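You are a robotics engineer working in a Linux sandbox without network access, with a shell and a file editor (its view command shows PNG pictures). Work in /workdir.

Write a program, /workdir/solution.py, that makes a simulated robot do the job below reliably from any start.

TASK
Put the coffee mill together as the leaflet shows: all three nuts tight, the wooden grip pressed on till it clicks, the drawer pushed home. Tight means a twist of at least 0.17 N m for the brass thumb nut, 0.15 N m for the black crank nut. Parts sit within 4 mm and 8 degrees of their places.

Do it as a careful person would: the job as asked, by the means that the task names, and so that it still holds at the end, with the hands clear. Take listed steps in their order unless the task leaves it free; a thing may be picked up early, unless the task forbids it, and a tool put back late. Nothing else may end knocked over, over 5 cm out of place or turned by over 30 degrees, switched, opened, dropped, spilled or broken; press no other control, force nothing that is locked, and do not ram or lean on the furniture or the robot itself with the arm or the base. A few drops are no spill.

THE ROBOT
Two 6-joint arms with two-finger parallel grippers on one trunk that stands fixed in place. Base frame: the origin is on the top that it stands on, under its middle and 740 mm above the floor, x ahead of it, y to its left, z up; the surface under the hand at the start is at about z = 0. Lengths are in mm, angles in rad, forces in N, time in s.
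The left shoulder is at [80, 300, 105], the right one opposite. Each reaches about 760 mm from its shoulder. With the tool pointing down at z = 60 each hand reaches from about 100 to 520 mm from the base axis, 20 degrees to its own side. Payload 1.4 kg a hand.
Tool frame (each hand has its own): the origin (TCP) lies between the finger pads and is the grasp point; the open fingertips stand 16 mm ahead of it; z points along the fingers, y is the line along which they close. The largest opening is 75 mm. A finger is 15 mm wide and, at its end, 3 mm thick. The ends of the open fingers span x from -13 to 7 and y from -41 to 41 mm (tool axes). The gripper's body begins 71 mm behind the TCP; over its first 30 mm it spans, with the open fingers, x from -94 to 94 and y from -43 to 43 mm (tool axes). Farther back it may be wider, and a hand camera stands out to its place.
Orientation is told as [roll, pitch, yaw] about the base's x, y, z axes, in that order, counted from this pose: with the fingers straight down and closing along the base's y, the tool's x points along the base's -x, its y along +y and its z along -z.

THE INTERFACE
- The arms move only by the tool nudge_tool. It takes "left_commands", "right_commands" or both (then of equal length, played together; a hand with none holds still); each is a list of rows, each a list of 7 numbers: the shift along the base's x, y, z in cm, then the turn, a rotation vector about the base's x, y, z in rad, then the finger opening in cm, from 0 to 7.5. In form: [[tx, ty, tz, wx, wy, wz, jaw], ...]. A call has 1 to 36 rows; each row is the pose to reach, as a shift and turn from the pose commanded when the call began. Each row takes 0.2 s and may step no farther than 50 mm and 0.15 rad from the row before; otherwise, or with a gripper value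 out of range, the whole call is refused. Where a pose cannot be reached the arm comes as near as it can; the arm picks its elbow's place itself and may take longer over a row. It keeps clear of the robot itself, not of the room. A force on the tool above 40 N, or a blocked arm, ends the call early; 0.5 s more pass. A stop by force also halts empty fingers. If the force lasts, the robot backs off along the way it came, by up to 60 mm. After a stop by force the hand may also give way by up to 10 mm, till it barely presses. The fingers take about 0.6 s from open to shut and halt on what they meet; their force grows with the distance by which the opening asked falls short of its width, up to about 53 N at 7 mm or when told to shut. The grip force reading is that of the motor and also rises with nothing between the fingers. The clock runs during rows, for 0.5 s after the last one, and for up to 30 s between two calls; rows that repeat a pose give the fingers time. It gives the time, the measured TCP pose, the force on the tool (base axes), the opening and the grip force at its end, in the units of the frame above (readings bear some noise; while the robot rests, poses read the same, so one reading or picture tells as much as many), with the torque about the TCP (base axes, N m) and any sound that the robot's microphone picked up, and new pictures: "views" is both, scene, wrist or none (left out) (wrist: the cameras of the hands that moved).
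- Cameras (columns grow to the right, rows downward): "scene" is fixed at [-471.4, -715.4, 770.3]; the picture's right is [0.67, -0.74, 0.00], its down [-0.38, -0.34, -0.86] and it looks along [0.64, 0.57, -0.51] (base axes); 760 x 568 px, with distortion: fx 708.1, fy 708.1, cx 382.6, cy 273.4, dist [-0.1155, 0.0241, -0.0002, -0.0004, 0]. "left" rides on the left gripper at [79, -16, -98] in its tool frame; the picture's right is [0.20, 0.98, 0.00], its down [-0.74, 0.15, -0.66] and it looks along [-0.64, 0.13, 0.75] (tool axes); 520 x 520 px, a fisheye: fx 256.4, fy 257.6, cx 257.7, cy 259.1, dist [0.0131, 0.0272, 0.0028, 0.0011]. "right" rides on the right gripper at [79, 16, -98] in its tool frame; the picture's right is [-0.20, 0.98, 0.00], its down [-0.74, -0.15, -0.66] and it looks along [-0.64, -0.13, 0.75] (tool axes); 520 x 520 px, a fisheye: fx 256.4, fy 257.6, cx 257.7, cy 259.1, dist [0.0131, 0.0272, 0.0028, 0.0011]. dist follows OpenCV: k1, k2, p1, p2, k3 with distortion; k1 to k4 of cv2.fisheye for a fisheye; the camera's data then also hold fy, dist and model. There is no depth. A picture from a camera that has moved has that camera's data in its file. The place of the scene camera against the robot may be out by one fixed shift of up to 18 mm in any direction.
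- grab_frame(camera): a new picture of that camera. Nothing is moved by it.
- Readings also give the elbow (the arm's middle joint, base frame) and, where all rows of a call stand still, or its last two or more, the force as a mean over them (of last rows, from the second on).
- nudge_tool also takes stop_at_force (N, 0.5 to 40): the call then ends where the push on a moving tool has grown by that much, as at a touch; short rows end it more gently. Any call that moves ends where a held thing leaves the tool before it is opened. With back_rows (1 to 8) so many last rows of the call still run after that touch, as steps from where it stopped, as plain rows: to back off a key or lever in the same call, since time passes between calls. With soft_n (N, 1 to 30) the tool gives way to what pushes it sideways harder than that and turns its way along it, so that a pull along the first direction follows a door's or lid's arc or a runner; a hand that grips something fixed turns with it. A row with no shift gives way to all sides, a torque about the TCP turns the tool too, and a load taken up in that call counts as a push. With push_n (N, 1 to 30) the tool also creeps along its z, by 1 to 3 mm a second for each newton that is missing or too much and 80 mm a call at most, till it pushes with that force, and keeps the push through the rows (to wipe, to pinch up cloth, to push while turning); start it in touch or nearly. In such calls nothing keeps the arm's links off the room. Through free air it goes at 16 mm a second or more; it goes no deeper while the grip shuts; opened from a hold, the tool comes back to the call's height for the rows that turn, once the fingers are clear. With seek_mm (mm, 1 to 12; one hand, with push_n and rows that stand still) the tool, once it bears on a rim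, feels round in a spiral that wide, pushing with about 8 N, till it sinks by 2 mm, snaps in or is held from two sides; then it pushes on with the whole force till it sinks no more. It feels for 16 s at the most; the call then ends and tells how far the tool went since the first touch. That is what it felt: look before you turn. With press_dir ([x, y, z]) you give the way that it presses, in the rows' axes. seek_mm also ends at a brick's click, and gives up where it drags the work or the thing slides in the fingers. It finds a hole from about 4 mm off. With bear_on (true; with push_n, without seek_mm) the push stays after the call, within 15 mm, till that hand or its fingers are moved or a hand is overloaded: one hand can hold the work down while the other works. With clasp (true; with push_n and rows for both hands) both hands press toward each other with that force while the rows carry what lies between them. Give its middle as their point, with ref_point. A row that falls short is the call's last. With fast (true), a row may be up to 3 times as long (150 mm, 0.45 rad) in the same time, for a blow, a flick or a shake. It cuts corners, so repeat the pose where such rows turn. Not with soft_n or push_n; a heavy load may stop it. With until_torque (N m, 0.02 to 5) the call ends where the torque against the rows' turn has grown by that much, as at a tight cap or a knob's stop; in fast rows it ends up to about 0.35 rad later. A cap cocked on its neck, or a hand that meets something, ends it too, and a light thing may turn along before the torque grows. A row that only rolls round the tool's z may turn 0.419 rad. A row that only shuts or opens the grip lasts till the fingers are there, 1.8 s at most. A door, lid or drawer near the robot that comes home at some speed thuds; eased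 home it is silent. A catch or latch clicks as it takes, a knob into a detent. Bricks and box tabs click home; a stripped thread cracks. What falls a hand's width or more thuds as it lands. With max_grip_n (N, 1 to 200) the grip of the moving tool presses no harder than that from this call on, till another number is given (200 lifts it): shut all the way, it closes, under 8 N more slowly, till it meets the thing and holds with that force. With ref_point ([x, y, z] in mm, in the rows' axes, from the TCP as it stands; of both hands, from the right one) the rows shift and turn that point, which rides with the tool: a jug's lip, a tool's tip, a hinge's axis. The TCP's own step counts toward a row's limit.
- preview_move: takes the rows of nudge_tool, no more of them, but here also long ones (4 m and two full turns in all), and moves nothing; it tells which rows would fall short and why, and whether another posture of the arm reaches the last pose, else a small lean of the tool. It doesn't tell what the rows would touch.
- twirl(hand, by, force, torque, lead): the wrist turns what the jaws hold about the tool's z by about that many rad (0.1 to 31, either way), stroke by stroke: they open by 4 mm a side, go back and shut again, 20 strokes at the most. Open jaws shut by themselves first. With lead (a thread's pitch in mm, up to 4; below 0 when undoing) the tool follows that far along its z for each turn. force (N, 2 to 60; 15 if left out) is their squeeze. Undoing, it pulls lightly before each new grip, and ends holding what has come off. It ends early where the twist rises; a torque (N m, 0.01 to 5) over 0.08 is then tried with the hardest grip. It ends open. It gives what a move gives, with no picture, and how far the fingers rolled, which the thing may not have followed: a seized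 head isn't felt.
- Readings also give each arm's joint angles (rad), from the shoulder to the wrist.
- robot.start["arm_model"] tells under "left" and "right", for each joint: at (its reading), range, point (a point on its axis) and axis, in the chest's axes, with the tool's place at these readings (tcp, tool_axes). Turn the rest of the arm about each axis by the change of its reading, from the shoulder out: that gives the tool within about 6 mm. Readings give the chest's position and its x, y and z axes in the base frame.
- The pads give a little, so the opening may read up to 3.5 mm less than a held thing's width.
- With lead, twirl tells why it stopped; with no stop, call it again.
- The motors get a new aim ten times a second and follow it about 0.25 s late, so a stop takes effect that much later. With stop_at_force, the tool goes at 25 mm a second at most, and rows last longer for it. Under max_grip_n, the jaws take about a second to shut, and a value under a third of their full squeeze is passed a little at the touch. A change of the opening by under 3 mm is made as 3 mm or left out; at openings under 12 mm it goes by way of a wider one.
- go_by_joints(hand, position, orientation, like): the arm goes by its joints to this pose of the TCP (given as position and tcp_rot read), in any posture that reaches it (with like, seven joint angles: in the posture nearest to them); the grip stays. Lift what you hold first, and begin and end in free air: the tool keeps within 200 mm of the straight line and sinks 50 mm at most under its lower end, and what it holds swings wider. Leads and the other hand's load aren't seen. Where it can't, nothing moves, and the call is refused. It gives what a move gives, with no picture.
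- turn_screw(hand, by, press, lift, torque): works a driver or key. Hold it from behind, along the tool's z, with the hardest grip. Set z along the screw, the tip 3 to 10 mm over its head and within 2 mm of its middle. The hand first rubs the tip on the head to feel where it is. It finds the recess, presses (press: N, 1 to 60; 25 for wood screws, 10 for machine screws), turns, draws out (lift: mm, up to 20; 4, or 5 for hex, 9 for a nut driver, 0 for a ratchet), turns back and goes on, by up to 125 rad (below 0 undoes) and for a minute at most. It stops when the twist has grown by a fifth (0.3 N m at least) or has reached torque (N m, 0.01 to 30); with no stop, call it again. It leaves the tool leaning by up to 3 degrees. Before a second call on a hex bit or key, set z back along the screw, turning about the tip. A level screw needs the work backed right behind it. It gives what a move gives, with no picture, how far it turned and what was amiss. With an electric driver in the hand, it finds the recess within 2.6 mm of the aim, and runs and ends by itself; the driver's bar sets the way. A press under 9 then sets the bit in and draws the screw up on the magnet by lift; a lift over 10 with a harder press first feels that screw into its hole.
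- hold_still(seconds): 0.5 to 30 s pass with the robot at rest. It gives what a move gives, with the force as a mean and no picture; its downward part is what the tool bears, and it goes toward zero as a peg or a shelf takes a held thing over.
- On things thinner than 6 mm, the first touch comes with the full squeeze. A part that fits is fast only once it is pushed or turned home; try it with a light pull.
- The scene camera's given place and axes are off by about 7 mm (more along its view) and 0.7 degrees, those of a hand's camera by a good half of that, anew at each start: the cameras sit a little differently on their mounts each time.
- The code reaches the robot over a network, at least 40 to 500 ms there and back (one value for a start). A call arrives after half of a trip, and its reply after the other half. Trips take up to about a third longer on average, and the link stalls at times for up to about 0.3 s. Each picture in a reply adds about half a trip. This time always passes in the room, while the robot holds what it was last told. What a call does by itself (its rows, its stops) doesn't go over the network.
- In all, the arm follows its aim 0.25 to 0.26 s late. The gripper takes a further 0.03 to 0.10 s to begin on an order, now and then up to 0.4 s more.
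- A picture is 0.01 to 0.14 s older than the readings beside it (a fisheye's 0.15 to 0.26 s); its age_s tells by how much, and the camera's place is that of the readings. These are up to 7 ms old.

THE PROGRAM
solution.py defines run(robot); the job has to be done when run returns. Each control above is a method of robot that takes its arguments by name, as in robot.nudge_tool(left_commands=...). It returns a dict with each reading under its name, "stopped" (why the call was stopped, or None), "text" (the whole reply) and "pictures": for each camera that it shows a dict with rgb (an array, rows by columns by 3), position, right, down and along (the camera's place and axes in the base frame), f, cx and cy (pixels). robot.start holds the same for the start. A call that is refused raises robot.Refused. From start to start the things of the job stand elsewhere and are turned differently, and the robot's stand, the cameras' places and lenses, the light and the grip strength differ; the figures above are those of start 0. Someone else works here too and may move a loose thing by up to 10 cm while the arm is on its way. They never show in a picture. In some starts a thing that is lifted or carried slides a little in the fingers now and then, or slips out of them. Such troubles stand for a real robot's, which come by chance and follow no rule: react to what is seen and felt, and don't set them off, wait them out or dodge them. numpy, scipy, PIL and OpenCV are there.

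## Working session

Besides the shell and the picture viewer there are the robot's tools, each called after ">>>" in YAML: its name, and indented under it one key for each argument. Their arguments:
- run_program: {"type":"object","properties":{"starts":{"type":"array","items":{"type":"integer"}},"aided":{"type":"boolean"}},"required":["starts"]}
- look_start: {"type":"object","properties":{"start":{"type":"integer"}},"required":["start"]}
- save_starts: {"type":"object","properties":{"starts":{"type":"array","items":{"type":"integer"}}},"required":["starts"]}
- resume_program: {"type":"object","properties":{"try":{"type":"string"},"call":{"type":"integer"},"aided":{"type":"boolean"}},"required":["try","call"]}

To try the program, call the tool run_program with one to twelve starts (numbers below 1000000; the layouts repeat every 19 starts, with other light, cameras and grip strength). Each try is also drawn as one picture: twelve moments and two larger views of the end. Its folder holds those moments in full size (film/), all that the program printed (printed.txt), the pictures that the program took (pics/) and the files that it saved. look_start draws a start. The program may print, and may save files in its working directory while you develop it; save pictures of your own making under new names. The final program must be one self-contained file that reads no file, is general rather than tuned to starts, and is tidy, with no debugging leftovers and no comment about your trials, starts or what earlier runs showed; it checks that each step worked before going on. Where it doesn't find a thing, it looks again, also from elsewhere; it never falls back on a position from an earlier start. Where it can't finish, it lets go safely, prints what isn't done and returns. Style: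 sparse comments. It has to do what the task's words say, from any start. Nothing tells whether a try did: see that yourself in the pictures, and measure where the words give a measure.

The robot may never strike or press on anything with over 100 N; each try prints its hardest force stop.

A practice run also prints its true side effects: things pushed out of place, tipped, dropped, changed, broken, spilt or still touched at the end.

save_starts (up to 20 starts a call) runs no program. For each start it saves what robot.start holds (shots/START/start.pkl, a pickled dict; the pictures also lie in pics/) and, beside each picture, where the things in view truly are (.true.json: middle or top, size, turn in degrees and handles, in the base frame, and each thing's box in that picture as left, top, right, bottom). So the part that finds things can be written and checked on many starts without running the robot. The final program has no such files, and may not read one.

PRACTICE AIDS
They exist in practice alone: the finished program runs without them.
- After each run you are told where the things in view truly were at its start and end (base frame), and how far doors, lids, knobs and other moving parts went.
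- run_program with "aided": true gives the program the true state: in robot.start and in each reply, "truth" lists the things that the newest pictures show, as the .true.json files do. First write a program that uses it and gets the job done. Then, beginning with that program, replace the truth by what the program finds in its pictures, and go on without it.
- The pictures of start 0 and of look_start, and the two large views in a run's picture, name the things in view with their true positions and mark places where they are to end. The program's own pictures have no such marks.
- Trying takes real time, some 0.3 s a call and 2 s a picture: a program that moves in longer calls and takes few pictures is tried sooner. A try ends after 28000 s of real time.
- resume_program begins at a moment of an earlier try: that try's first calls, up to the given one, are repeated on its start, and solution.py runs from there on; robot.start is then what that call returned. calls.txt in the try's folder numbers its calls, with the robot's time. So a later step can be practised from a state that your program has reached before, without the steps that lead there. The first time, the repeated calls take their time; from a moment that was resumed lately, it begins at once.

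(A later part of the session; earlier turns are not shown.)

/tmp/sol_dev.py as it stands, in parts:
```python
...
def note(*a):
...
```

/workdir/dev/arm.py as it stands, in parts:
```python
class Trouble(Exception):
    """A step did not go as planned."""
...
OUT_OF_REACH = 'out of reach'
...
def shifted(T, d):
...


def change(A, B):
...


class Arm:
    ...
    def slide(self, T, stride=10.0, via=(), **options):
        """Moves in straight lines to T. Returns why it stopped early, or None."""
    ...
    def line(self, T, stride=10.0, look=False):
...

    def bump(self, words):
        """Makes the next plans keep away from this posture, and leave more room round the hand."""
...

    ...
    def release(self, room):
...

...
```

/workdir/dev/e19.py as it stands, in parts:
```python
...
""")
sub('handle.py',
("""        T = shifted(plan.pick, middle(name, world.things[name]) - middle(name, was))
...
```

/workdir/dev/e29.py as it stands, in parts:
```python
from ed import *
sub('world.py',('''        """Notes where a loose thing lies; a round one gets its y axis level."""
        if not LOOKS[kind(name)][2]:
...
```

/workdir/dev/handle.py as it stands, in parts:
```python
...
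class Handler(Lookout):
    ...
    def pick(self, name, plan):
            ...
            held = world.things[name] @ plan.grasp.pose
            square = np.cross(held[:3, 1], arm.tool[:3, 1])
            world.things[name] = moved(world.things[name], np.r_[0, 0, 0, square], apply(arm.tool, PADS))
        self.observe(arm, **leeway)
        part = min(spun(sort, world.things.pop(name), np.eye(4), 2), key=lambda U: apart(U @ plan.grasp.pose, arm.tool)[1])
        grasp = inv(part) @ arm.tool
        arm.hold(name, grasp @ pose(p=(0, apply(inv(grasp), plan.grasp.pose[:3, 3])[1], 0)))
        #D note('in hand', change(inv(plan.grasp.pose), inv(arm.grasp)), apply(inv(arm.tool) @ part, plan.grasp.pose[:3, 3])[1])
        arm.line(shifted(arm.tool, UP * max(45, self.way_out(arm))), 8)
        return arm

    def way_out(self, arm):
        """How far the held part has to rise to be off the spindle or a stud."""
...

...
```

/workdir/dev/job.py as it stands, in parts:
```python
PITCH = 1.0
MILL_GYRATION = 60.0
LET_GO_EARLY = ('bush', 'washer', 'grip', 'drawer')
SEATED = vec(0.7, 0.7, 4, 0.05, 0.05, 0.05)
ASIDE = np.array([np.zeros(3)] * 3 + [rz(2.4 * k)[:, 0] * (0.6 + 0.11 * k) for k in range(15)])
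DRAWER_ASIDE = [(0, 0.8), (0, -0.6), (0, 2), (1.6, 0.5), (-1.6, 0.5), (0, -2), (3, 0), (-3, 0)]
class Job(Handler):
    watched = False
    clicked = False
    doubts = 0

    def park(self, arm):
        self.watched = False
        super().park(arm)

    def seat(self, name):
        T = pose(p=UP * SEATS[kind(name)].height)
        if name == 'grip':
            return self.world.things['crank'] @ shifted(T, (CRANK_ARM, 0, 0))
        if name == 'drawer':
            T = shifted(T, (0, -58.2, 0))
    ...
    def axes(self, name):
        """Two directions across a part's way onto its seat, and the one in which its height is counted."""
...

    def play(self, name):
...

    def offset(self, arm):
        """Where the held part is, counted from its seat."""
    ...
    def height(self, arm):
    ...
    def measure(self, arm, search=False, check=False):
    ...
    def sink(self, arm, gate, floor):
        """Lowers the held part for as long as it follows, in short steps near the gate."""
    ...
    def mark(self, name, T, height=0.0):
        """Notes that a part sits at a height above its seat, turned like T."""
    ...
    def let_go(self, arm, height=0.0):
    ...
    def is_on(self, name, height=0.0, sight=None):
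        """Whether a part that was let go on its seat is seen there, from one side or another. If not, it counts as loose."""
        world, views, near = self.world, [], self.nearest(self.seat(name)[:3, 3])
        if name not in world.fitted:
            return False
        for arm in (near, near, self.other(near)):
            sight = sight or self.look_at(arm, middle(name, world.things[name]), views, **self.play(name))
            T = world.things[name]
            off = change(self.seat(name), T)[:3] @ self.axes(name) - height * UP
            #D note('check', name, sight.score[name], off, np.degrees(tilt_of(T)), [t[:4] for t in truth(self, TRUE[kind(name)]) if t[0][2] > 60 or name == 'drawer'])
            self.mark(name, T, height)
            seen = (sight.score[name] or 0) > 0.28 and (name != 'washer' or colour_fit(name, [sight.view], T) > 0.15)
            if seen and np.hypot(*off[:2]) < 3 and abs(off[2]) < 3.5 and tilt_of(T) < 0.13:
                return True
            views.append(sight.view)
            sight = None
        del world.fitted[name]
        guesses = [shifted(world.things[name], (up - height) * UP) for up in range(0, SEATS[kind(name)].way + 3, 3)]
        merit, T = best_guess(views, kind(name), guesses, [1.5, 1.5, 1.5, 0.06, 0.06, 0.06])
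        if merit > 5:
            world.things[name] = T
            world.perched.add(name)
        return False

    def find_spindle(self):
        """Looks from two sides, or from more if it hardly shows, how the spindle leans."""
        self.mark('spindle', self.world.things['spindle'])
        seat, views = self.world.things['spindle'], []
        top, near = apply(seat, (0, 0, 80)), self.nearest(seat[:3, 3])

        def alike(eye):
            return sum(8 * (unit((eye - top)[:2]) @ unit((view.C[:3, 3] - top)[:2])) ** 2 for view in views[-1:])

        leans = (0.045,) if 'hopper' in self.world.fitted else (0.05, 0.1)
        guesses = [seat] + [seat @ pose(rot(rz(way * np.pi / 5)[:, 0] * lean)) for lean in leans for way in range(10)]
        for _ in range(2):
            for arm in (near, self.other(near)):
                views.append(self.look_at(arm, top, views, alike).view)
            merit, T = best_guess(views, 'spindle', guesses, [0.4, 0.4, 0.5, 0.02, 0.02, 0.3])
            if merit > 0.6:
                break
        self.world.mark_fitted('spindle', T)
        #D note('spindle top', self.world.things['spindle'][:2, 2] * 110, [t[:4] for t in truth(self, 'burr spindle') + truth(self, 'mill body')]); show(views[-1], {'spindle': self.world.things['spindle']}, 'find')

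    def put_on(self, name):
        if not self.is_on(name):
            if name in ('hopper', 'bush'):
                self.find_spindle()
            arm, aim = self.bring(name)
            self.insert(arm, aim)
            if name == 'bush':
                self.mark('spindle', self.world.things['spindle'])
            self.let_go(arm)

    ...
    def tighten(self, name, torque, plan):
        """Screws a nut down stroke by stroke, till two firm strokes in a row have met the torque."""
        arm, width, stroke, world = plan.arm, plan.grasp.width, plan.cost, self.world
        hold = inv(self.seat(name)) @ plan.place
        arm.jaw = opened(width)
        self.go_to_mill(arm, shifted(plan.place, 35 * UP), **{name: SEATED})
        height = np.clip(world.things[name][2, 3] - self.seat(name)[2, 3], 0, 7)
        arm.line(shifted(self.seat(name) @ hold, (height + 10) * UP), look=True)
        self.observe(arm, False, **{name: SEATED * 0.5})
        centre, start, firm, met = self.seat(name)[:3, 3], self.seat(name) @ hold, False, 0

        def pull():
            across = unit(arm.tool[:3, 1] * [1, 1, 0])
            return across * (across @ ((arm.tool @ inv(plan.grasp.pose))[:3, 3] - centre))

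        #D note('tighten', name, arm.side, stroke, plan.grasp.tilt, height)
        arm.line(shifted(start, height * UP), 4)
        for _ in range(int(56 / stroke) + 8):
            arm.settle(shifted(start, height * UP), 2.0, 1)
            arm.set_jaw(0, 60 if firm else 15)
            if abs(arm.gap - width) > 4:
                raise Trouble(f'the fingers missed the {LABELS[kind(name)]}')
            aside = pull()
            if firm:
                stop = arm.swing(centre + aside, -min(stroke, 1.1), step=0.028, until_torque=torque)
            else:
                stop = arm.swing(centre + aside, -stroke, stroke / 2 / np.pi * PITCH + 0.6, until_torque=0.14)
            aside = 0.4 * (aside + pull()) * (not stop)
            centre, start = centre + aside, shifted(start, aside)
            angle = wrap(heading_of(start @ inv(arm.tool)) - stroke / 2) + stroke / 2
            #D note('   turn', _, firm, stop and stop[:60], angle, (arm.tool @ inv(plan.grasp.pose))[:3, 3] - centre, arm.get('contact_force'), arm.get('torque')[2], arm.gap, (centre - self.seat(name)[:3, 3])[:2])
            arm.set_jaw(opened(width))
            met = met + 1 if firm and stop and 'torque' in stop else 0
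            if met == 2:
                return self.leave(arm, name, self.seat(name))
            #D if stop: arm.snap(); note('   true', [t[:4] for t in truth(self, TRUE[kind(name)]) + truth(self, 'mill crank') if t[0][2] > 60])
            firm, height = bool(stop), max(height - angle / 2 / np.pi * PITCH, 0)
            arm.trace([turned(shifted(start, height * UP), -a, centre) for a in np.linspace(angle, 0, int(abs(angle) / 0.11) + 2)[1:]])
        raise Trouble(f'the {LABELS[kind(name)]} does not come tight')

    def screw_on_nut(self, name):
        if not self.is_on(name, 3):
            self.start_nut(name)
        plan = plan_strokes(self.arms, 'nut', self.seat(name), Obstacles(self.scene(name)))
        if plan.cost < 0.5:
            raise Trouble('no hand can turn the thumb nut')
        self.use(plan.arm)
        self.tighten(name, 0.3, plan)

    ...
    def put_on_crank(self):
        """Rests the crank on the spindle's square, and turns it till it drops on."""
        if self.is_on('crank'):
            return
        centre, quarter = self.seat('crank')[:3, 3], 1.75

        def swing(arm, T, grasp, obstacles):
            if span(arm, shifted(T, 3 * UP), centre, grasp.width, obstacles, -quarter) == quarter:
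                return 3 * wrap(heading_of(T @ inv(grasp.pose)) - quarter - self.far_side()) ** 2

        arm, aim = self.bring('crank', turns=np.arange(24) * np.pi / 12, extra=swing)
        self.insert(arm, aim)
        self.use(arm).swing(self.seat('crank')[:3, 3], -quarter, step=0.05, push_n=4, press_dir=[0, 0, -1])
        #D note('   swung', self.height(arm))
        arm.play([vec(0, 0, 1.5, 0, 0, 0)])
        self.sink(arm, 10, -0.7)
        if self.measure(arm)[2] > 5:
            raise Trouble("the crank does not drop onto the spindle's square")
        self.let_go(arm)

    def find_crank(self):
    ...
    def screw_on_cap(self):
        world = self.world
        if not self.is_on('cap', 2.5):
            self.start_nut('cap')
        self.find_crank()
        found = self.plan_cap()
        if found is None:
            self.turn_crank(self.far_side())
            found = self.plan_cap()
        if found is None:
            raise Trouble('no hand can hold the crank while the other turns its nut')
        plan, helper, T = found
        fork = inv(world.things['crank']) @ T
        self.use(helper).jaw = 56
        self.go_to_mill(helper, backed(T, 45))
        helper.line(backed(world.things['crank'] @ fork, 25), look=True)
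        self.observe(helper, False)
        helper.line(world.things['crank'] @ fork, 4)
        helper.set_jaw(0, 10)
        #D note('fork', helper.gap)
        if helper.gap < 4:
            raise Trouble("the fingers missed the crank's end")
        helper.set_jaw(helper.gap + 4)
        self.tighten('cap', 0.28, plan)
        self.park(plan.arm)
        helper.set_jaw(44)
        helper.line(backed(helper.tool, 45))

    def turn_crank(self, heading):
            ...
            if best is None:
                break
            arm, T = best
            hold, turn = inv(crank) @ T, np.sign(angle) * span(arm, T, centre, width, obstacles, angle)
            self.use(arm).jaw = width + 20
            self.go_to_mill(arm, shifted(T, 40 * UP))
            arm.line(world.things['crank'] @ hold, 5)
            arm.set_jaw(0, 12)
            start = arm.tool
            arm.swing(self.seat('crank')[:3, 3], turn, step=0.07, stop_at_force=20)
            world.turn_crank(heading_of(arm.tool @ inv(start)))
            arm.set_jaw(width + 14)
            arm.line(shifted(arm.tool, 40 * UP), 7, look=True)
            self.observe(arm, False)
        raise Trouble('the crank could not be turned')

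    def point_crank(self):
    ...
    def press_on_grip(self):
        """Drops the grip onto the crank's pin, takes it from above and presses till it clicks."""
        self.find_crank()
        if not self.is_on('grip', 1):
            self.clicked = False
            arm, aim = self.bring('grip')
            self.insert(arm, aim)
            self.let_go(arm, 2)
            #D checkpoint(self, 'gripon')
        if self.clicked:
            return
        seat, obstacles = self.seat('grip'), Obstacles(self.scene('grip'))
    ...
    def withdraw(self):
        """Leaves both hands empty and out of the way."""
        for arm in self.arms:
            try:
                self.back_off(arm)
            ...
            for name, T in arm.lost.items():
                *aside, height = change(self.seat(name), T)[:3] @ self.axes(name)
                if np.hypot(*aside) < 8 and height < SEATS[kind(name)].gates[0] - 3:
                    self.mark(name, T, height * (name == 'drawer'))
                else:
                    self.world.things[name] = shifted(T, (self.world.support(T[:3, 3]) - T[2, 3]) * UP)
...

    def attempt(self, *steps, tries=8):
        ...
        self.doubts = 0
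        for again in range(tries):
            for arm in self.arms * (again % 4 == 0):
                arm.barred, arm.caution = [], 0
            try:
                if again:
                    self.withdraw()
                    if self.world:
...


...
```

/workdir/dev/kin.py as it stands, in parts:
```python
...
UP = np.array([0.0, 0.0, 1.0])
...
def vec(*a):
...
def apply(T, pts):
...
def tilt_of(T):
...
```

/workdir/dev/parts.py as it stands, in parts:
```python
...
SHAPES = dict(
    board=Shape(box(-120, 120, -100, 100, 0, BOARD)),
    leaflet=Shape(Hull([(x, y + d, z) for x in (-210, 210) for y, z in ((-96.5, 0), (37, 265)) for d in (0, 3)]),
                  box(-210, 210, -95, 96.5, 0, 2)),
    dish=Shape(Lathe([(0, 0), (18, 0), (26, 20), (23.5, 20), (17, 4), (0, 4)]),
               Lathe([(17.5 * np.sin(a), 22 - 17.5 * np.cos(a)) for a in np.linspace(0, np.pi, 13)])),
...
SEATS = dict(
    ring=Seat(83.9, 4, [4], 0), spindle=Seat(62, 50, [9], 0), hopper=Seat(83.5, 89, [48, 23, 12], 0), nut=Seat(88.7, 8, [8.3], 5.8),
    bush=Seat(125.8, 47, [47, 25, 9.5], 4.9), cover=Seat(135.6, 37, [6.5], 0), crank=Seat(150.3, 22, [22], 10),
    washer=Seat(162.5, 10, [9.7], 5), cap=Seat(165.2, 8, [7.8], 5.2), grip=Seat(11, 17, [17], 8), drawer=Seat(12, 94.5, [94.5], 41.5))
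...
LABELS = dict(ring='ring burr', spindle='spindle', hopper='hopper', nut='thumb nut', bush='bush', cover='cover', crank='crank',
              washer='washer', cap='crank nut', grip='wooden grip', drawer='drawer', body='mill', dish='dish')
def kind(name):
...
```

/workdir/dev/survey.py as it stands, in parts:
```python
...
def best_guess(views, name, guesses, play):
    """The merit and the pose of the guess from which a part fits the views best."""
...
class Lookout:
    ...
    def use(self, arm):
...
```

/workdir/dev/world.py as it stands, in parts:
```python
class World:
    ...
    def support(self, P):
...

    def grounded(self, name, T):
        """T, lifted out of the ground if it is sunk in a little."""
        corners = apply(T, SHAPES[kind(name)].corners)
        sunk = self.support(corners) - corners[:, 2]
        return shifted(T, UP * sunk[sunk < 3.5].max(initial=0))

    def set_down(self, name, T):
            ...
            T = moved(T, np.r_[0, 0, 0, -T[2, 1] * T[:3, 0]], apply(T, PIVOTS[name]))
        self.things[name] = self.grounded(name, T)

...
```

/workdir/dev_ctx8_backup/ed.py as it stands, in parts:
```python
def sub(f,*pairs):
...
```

View /tmp/a.png

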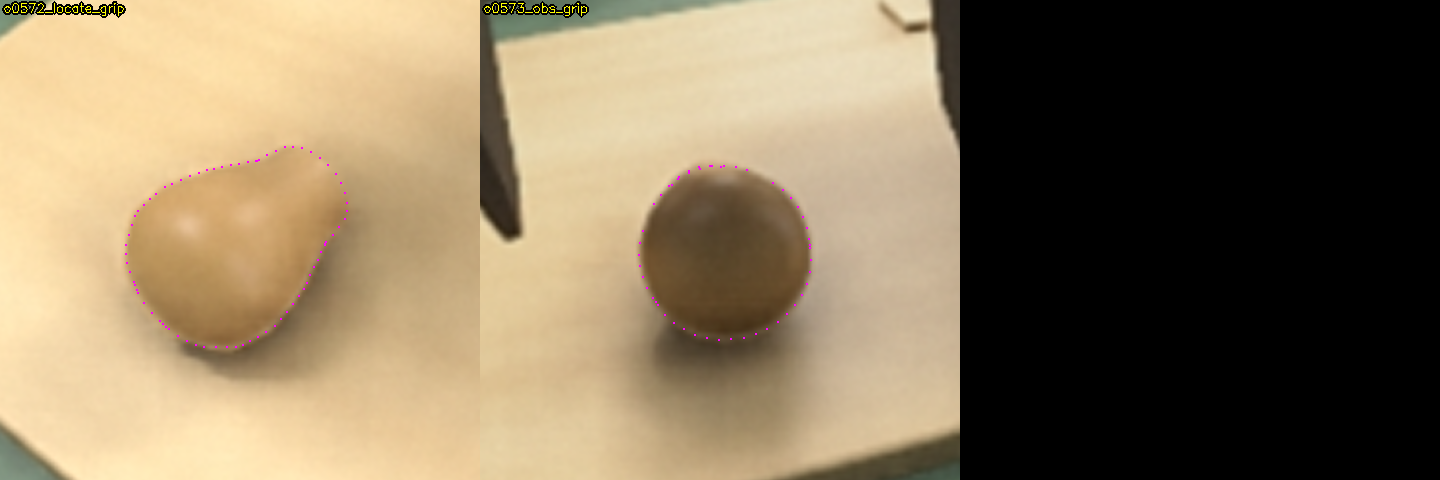

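```bash
cd /workdir/dev; cat > e30.py <<'E'
from ed import *
sub('world.py',('''    def grounded(self, name, T):
        """T, lifted out of the ground if it is sunk in a little."""
        corners = apply(T, SHAPES[kind(name)].corners)
        sunk = self.support(corners) - corners[:, 2]
        return shifted(T, UP * sunk[sunk < 3.5].max(initial=0))
''','''    def grounded(self, name, T, most=3.5):
        """T, lifted out of the ground if it is sunk in a little."""
        corners = apply(T, SHAPES[kind(name)].corners)
        ground = self.support(corners)
        sunk = ground - corners[:, 2]
        return shifted(T, UP * sunk[sunk < np.where(ground > ground.min(), 3.5, most)].max(initial=0))
'''),("self.things[name] = self.grounded(name, T)","self.things[name] = self.grounded(name, T, 8)"))
sub('handle.py',('''        arm.line(shifted(arm.tool, UP * max(45, self.way_out(arm))), 8)
        return arm
''','''        start = arm.tool
        if arm.slide(shifted(start, UP * max(45, self.way_out(arm))), 8, stop_at_force=22) not in (None, OUT_OF_REACH):
            arm.slide(start, 4, stop_at_force=25)
            arm.lost[name] = start @ inv(arm.grasp)
            arm.release(7)
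            raise arm.bump(f'the {LABELS[sort]} does not come up')
        return arm
'''))
sub('job.py',("LET_GO_EARLY = ('bush', 'washer', 'grip', 'drawer')\n","LET_GO_EARLY = ('bush', 'washer', 'grip', 'drawer')\nHOLD_FAST = ('nut', 'cap', 'grip')\n"),
("    doubts = 0\n\n","    doubts = 0\n    again = 0\n\n"),
('''        """Whether a part that was let go on its seat is seen there, from one side or another. If not, it counts as loose."""
''','''        """Whether a part that was let go on its seat is seen there, from one side or another.

        If not, it counts as loose, unless it may hold so fast that the mill would come up with it."""
'''),
("and abs(off[2]) < 3.5 and tilt_of(T) < 0.13","and -height - 3.5 < off[2] < 3.5 and tilt_of(T) < 0.13"),
('''        del world.fitted[name]
        guesses = [shifted(world.things[name], (up - height) * UP) for up in range(0, SEATS[kind(name)].way + 3, 3)]
        merit, T = best_guess(views, kind(name), guesses, [1.5, 1.5, 1.5, 0.06, 0.06, 0.06])
        if merit > 5:
            world.things[name] = T
            world.perched.add(name)
        return False
''','''        guesses = [shifted(world.things[name], (up - height) * UP) for up in range(0, SEATS[kind(name)].way + 3, 3)]
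        merit, T = best_guess(views, kind(name), guesses, [1.5, 1.5, 1.5, 0.06, 0.06, 0.06])
        if kind(name) not in HOLD_FAST or merit < 3 or not self.is_down(name, T, 1.5):
            del world.fitted[name]
            if merit > 5:
                world.things[name] = T
                world.perched.add(name)
        return False

    def is_loose(self, name, height=0.0):
        return not self.is_on(name, height) and name not in self.world.fitted

    def is_down(self, name, T, depth):
        """Whether a part at T has gone that deep onto its seat."""
        *aside, height = change(self.seat(name), T)[:3] @ self.axes(name)
        return np.hypot(*aside) < 8 and height < SEATS[kind(name)].gates[0] - depth
'''),
("        self.mark('spindle', self.world.things['spindle'])\n        seat, views","        seat, views"),
('''        if not self.is_on(name):
            if name in ('hopper', 'bush'):
                self.find_spindle()
''','''        if self.is_loose(name):
            if name in ('hopper', 'bush'):
                self.mark('spindle', self.world.things['spindle'])
                if name == 'hopper' or self.again:
                    self.find_spindle()
'''),
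("        for _ in range(int(56 / stroke) + 8):","        for count in range(int(56 / stroke) + 8):"),
("note('   turn', _, firm","note('   turn', count, firm"),
("step=0.028, until_torque=torque)","step=0.028, until_torque=torque - 0.03 * min(self.again, 2))"),
('''            firm, height = bool(stop), max(height - angle / 2 / np.pi * PITCH, 0)
''','''            height = max(height - angle / 2 / np.pi * PITCH, 0)
            firm = bool(stop) or height == 0 and count % 3 == 0
'''),
('''        """Screws a nut down stroke by stroke, till two firm strokes in a row have met the torque."""
''','''        """Screws a nut down stroke by stroke, till two firm strokes in a row have met the torque.

        A light hold may slip unfelt round a nut that is down, so from there on every third stroke is firm."""
'''),
("        if not self.is_on(name, 3):","        if self.is_loose(name, 3):"),
("        if not self.is_on('cap', 2.5):","        if self.is_loose('cap', 2.5):"),
("        if not self.is_on('grip', 1):","        if self.is_loose('grip', 1):"),
('''        self.use(arm).swing(self.seat('crank')[:3, 3], -quarter, step=0.05, push_n=4, press_dir=[0, 0, -1])
        #D note('   swung', self.height(arm))
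        arm.play([vec(0, 0, 1.5, 0, 0, 0)])
        self.sink(arm, 10, -0.7)
        if self.measure(arm)[2] > 5:
            raise Trouble("the crank does not drop onto the spindle's square")
        self.let_go(arm)
''','''        for angles in ([-quarter], [quarter, -quarter]):
            for angle in angles:
                self.use(arm).swing(self.seat('crank')[:3, 3], angle, step=0.05, push_n=4, press_dir=[0, 0, -1])
                #D note('   swung', self.height(arm))
            arm.play([vec(0, 0, 1.5, 0, 0, 0)])
            self.sink(arm, 10, -0.7)
            if self.measure(arm)[2] < 5:
                return self.let_go(arm)
            arm.line(shifted(arm.tool, 11 * UP - self.offset(arm)), 3)
        raise Trouble("the crank does not drop onto the spindle's square")
'''),
('''                *aside, height = change(self.seat(name), T)[:3] @ self.axes(name)
                if np.hypot(*aside) < 8 and height < SEATS[kind(name)].gates[0] - 3:
                    self.mark(name, T, height * (name == 'drawer'))
''','''                if self.is_down(name, T, 3):
                    self.mark(name, T, change(self.seat(name), T)[:3] @ self.axes(name)[:, 2] * (name == 'drawer'))
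'''),
('''        for again in range(tries):
            for arm in self.arms * (again % 4 == 0):''','''        for self.again in range(tries):
            for arm in self.arms * (self.again % 4 == 0):'''),
("                if again:\n","                if self.again:\n"))
sub('job.py',("        for self.again in range(tries):\n            for arm in self.arms * (self.again % 4 == 0):","        for again in range(tries):\n            self.again = again\n            for arm in self.arms * (again % 4 == 0):"),("                if self.again:\n                    self.withdraw","                if again:\n                    self.withdraw"))
E
python e30.py; ls ../runs/053_start178/state_0[46]*; python build.py dev ../runs/053_start178/state_0627_trouble.pkl
```

```text
../runs/053_start178/state_0416_step10.pkl
../runs/053_start178/state_0627_trouble.pkl
../runs/053_start178/state_0642_trouble.pkl
../runs/053_start178/state_0656_trouble.pkl
../runs/053_start178/state_0664_trouble.pkl
../runs/053_start178/state_0672_trouble.pkl
../runs/053_start178/state_0680_trouble.pkl
../runs/053_start178/state_0688_crash.pkl
resume 053_start178 627
2940 lines
```

```bash
cd /workdir/dev; ls; wc -l *.py | tail -80; head -c 600 ../solution.py
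```

```text
arm.py
ba.py
build.py
calib.py
cam.py
col.pkl
dev.py
dry
e1.py
e10.py
e11.py
e12.py
e13.py
e14.py
e15.py
e16.py
e17.py
e18.py
e19.py
e2.py
e20.py
e21.py
e22.py
e23.py
e24.py
e25.py
e26.py
e27.py
e28.py
e29.py
e3.py
e30.py
e4.py
e5.py
e6.py
e7.py
e8.py
e9.py
ed.py
ex4.py
fb.py
find.py
finger.pkl
handle.py
job.py
kin.py
lg
m1.py
m2.py
m3.py
m4.py
m5.py
modules.txt
mont.py
objs0.pkl
off.py
old
parts.py
plan.py
plot.py
py
rp.py
seg.sh
shp.py
smoke.py
solids.py
st
survey.py
t1.py
t10.py
t10b.py
t11.py
t12.py
t13.py
t14.py
t15.py
t16.py
t17.py
t18.py
t19.py
t2.py
t20.py
t21.py
t22.py
t23.py
t24.py
t25.py
t26.py
t27.py
t28.py
t29.py
t3.py
t30.py
t31.py
t32.py
t33.py
t34.py
t35.py
t36.py
t37.py
t38.py
t39.py
t4.py
t40.py
t41.py
t42.py
t43.py
t44.py
t45.py
t46.py
t47.py
t48.py
t49.py
t5.py
t50.py
t51.py
t52.py
t53.py
t54.py
t55.py
t6.py
t7.py
t8.py
t9.py
tools.py
view.py
w
wb.py
wb0.pkl
wb1.pkl
wb2.pkl
wb2.py
world.py
x1.py
x2.py
x3.py
x4.py
x5.py
    19 m3.py
    21 m4.py
    34 m5.py
    18 mont.py
    48 off.py
   136 parts.py
   176 plan.py
    16 plot.py
    39 rp.py
    52 shp.py
    47 smoke.py
   147 solids.py
   386 survey.py
    10 t1.py
     6 t10.py
     6 t10b.py
    10 t11.py
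     9 t12.py
    15 t13.py
    25 t14.py
     7 t15.py
    16 t16.py
     9 t17.py
    10 t18.py
     7 t19.py
    28 t2.py
    17 t20.py
    10 t21.py
    33 t22.py
    10 t23.py
    13 t24.py
    14 t25.py
    11 t26.py
    25 t27.py
    17 t28.py
     7 t29.py
    52 t3.py
     9 t30.py
     6 t31.py
     8 t32.py
    26 t33.py
    22 t34.py
    15 t35.py
    11 t36.py
     7 t37.py
     6 t38.py
    16 t39.py
    13 t4.py
    14 t40.py
    24 t41.py
    13 t42.py
     7 t43.py
    10 t44.py
    12 t45.py
    23 t46.py
    17 t47.py
     8 t48.py
    21 t49.py
    13 t5.py
     9 t50.py
    15 t51.py
    14 t52.py
     4 t53.py
    10 t54.py
    16 t55.py
    20 t6.py
    22 t7.py
     9 t8.py
    22 t9.py
    36 tools.py
   163 view.py
    53 wb.py
    22 wb2.py
    91 world.py
     4 x1.py
     6 x2.py
    20 x3.py
    22 x4.py
    22 x5.py
  6044 total
import numpy as np
import cv2
from collections import Counter, namedtuple
from functools import lru_cache
from numpy.linalg import inv
from scipy.optimize import least_squares
from scipy.spatial import ConvexHull
from scipy.spatial.transform import Rotation

UP = np.array([0.0, 0.0, 1.0])
DOWN = np.diag([-1.0, 1.0, -1.0])
WRIST_TO_TCP = np.array([44.0, 0.0, 166.3])
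Q_LOW = np.array([-2.5, -1.5, 0.06, -1.53, -1.5, -2.05])
Q_HIGH = np.array([2.5, 2.03, 3.0, 1.53, 1.5, 2.05])


def vec(*a):
    return np.array(a, float)


def unit(v):
    return v / np.linalg.norm(v)


def rot(w):
    return cv2.
```

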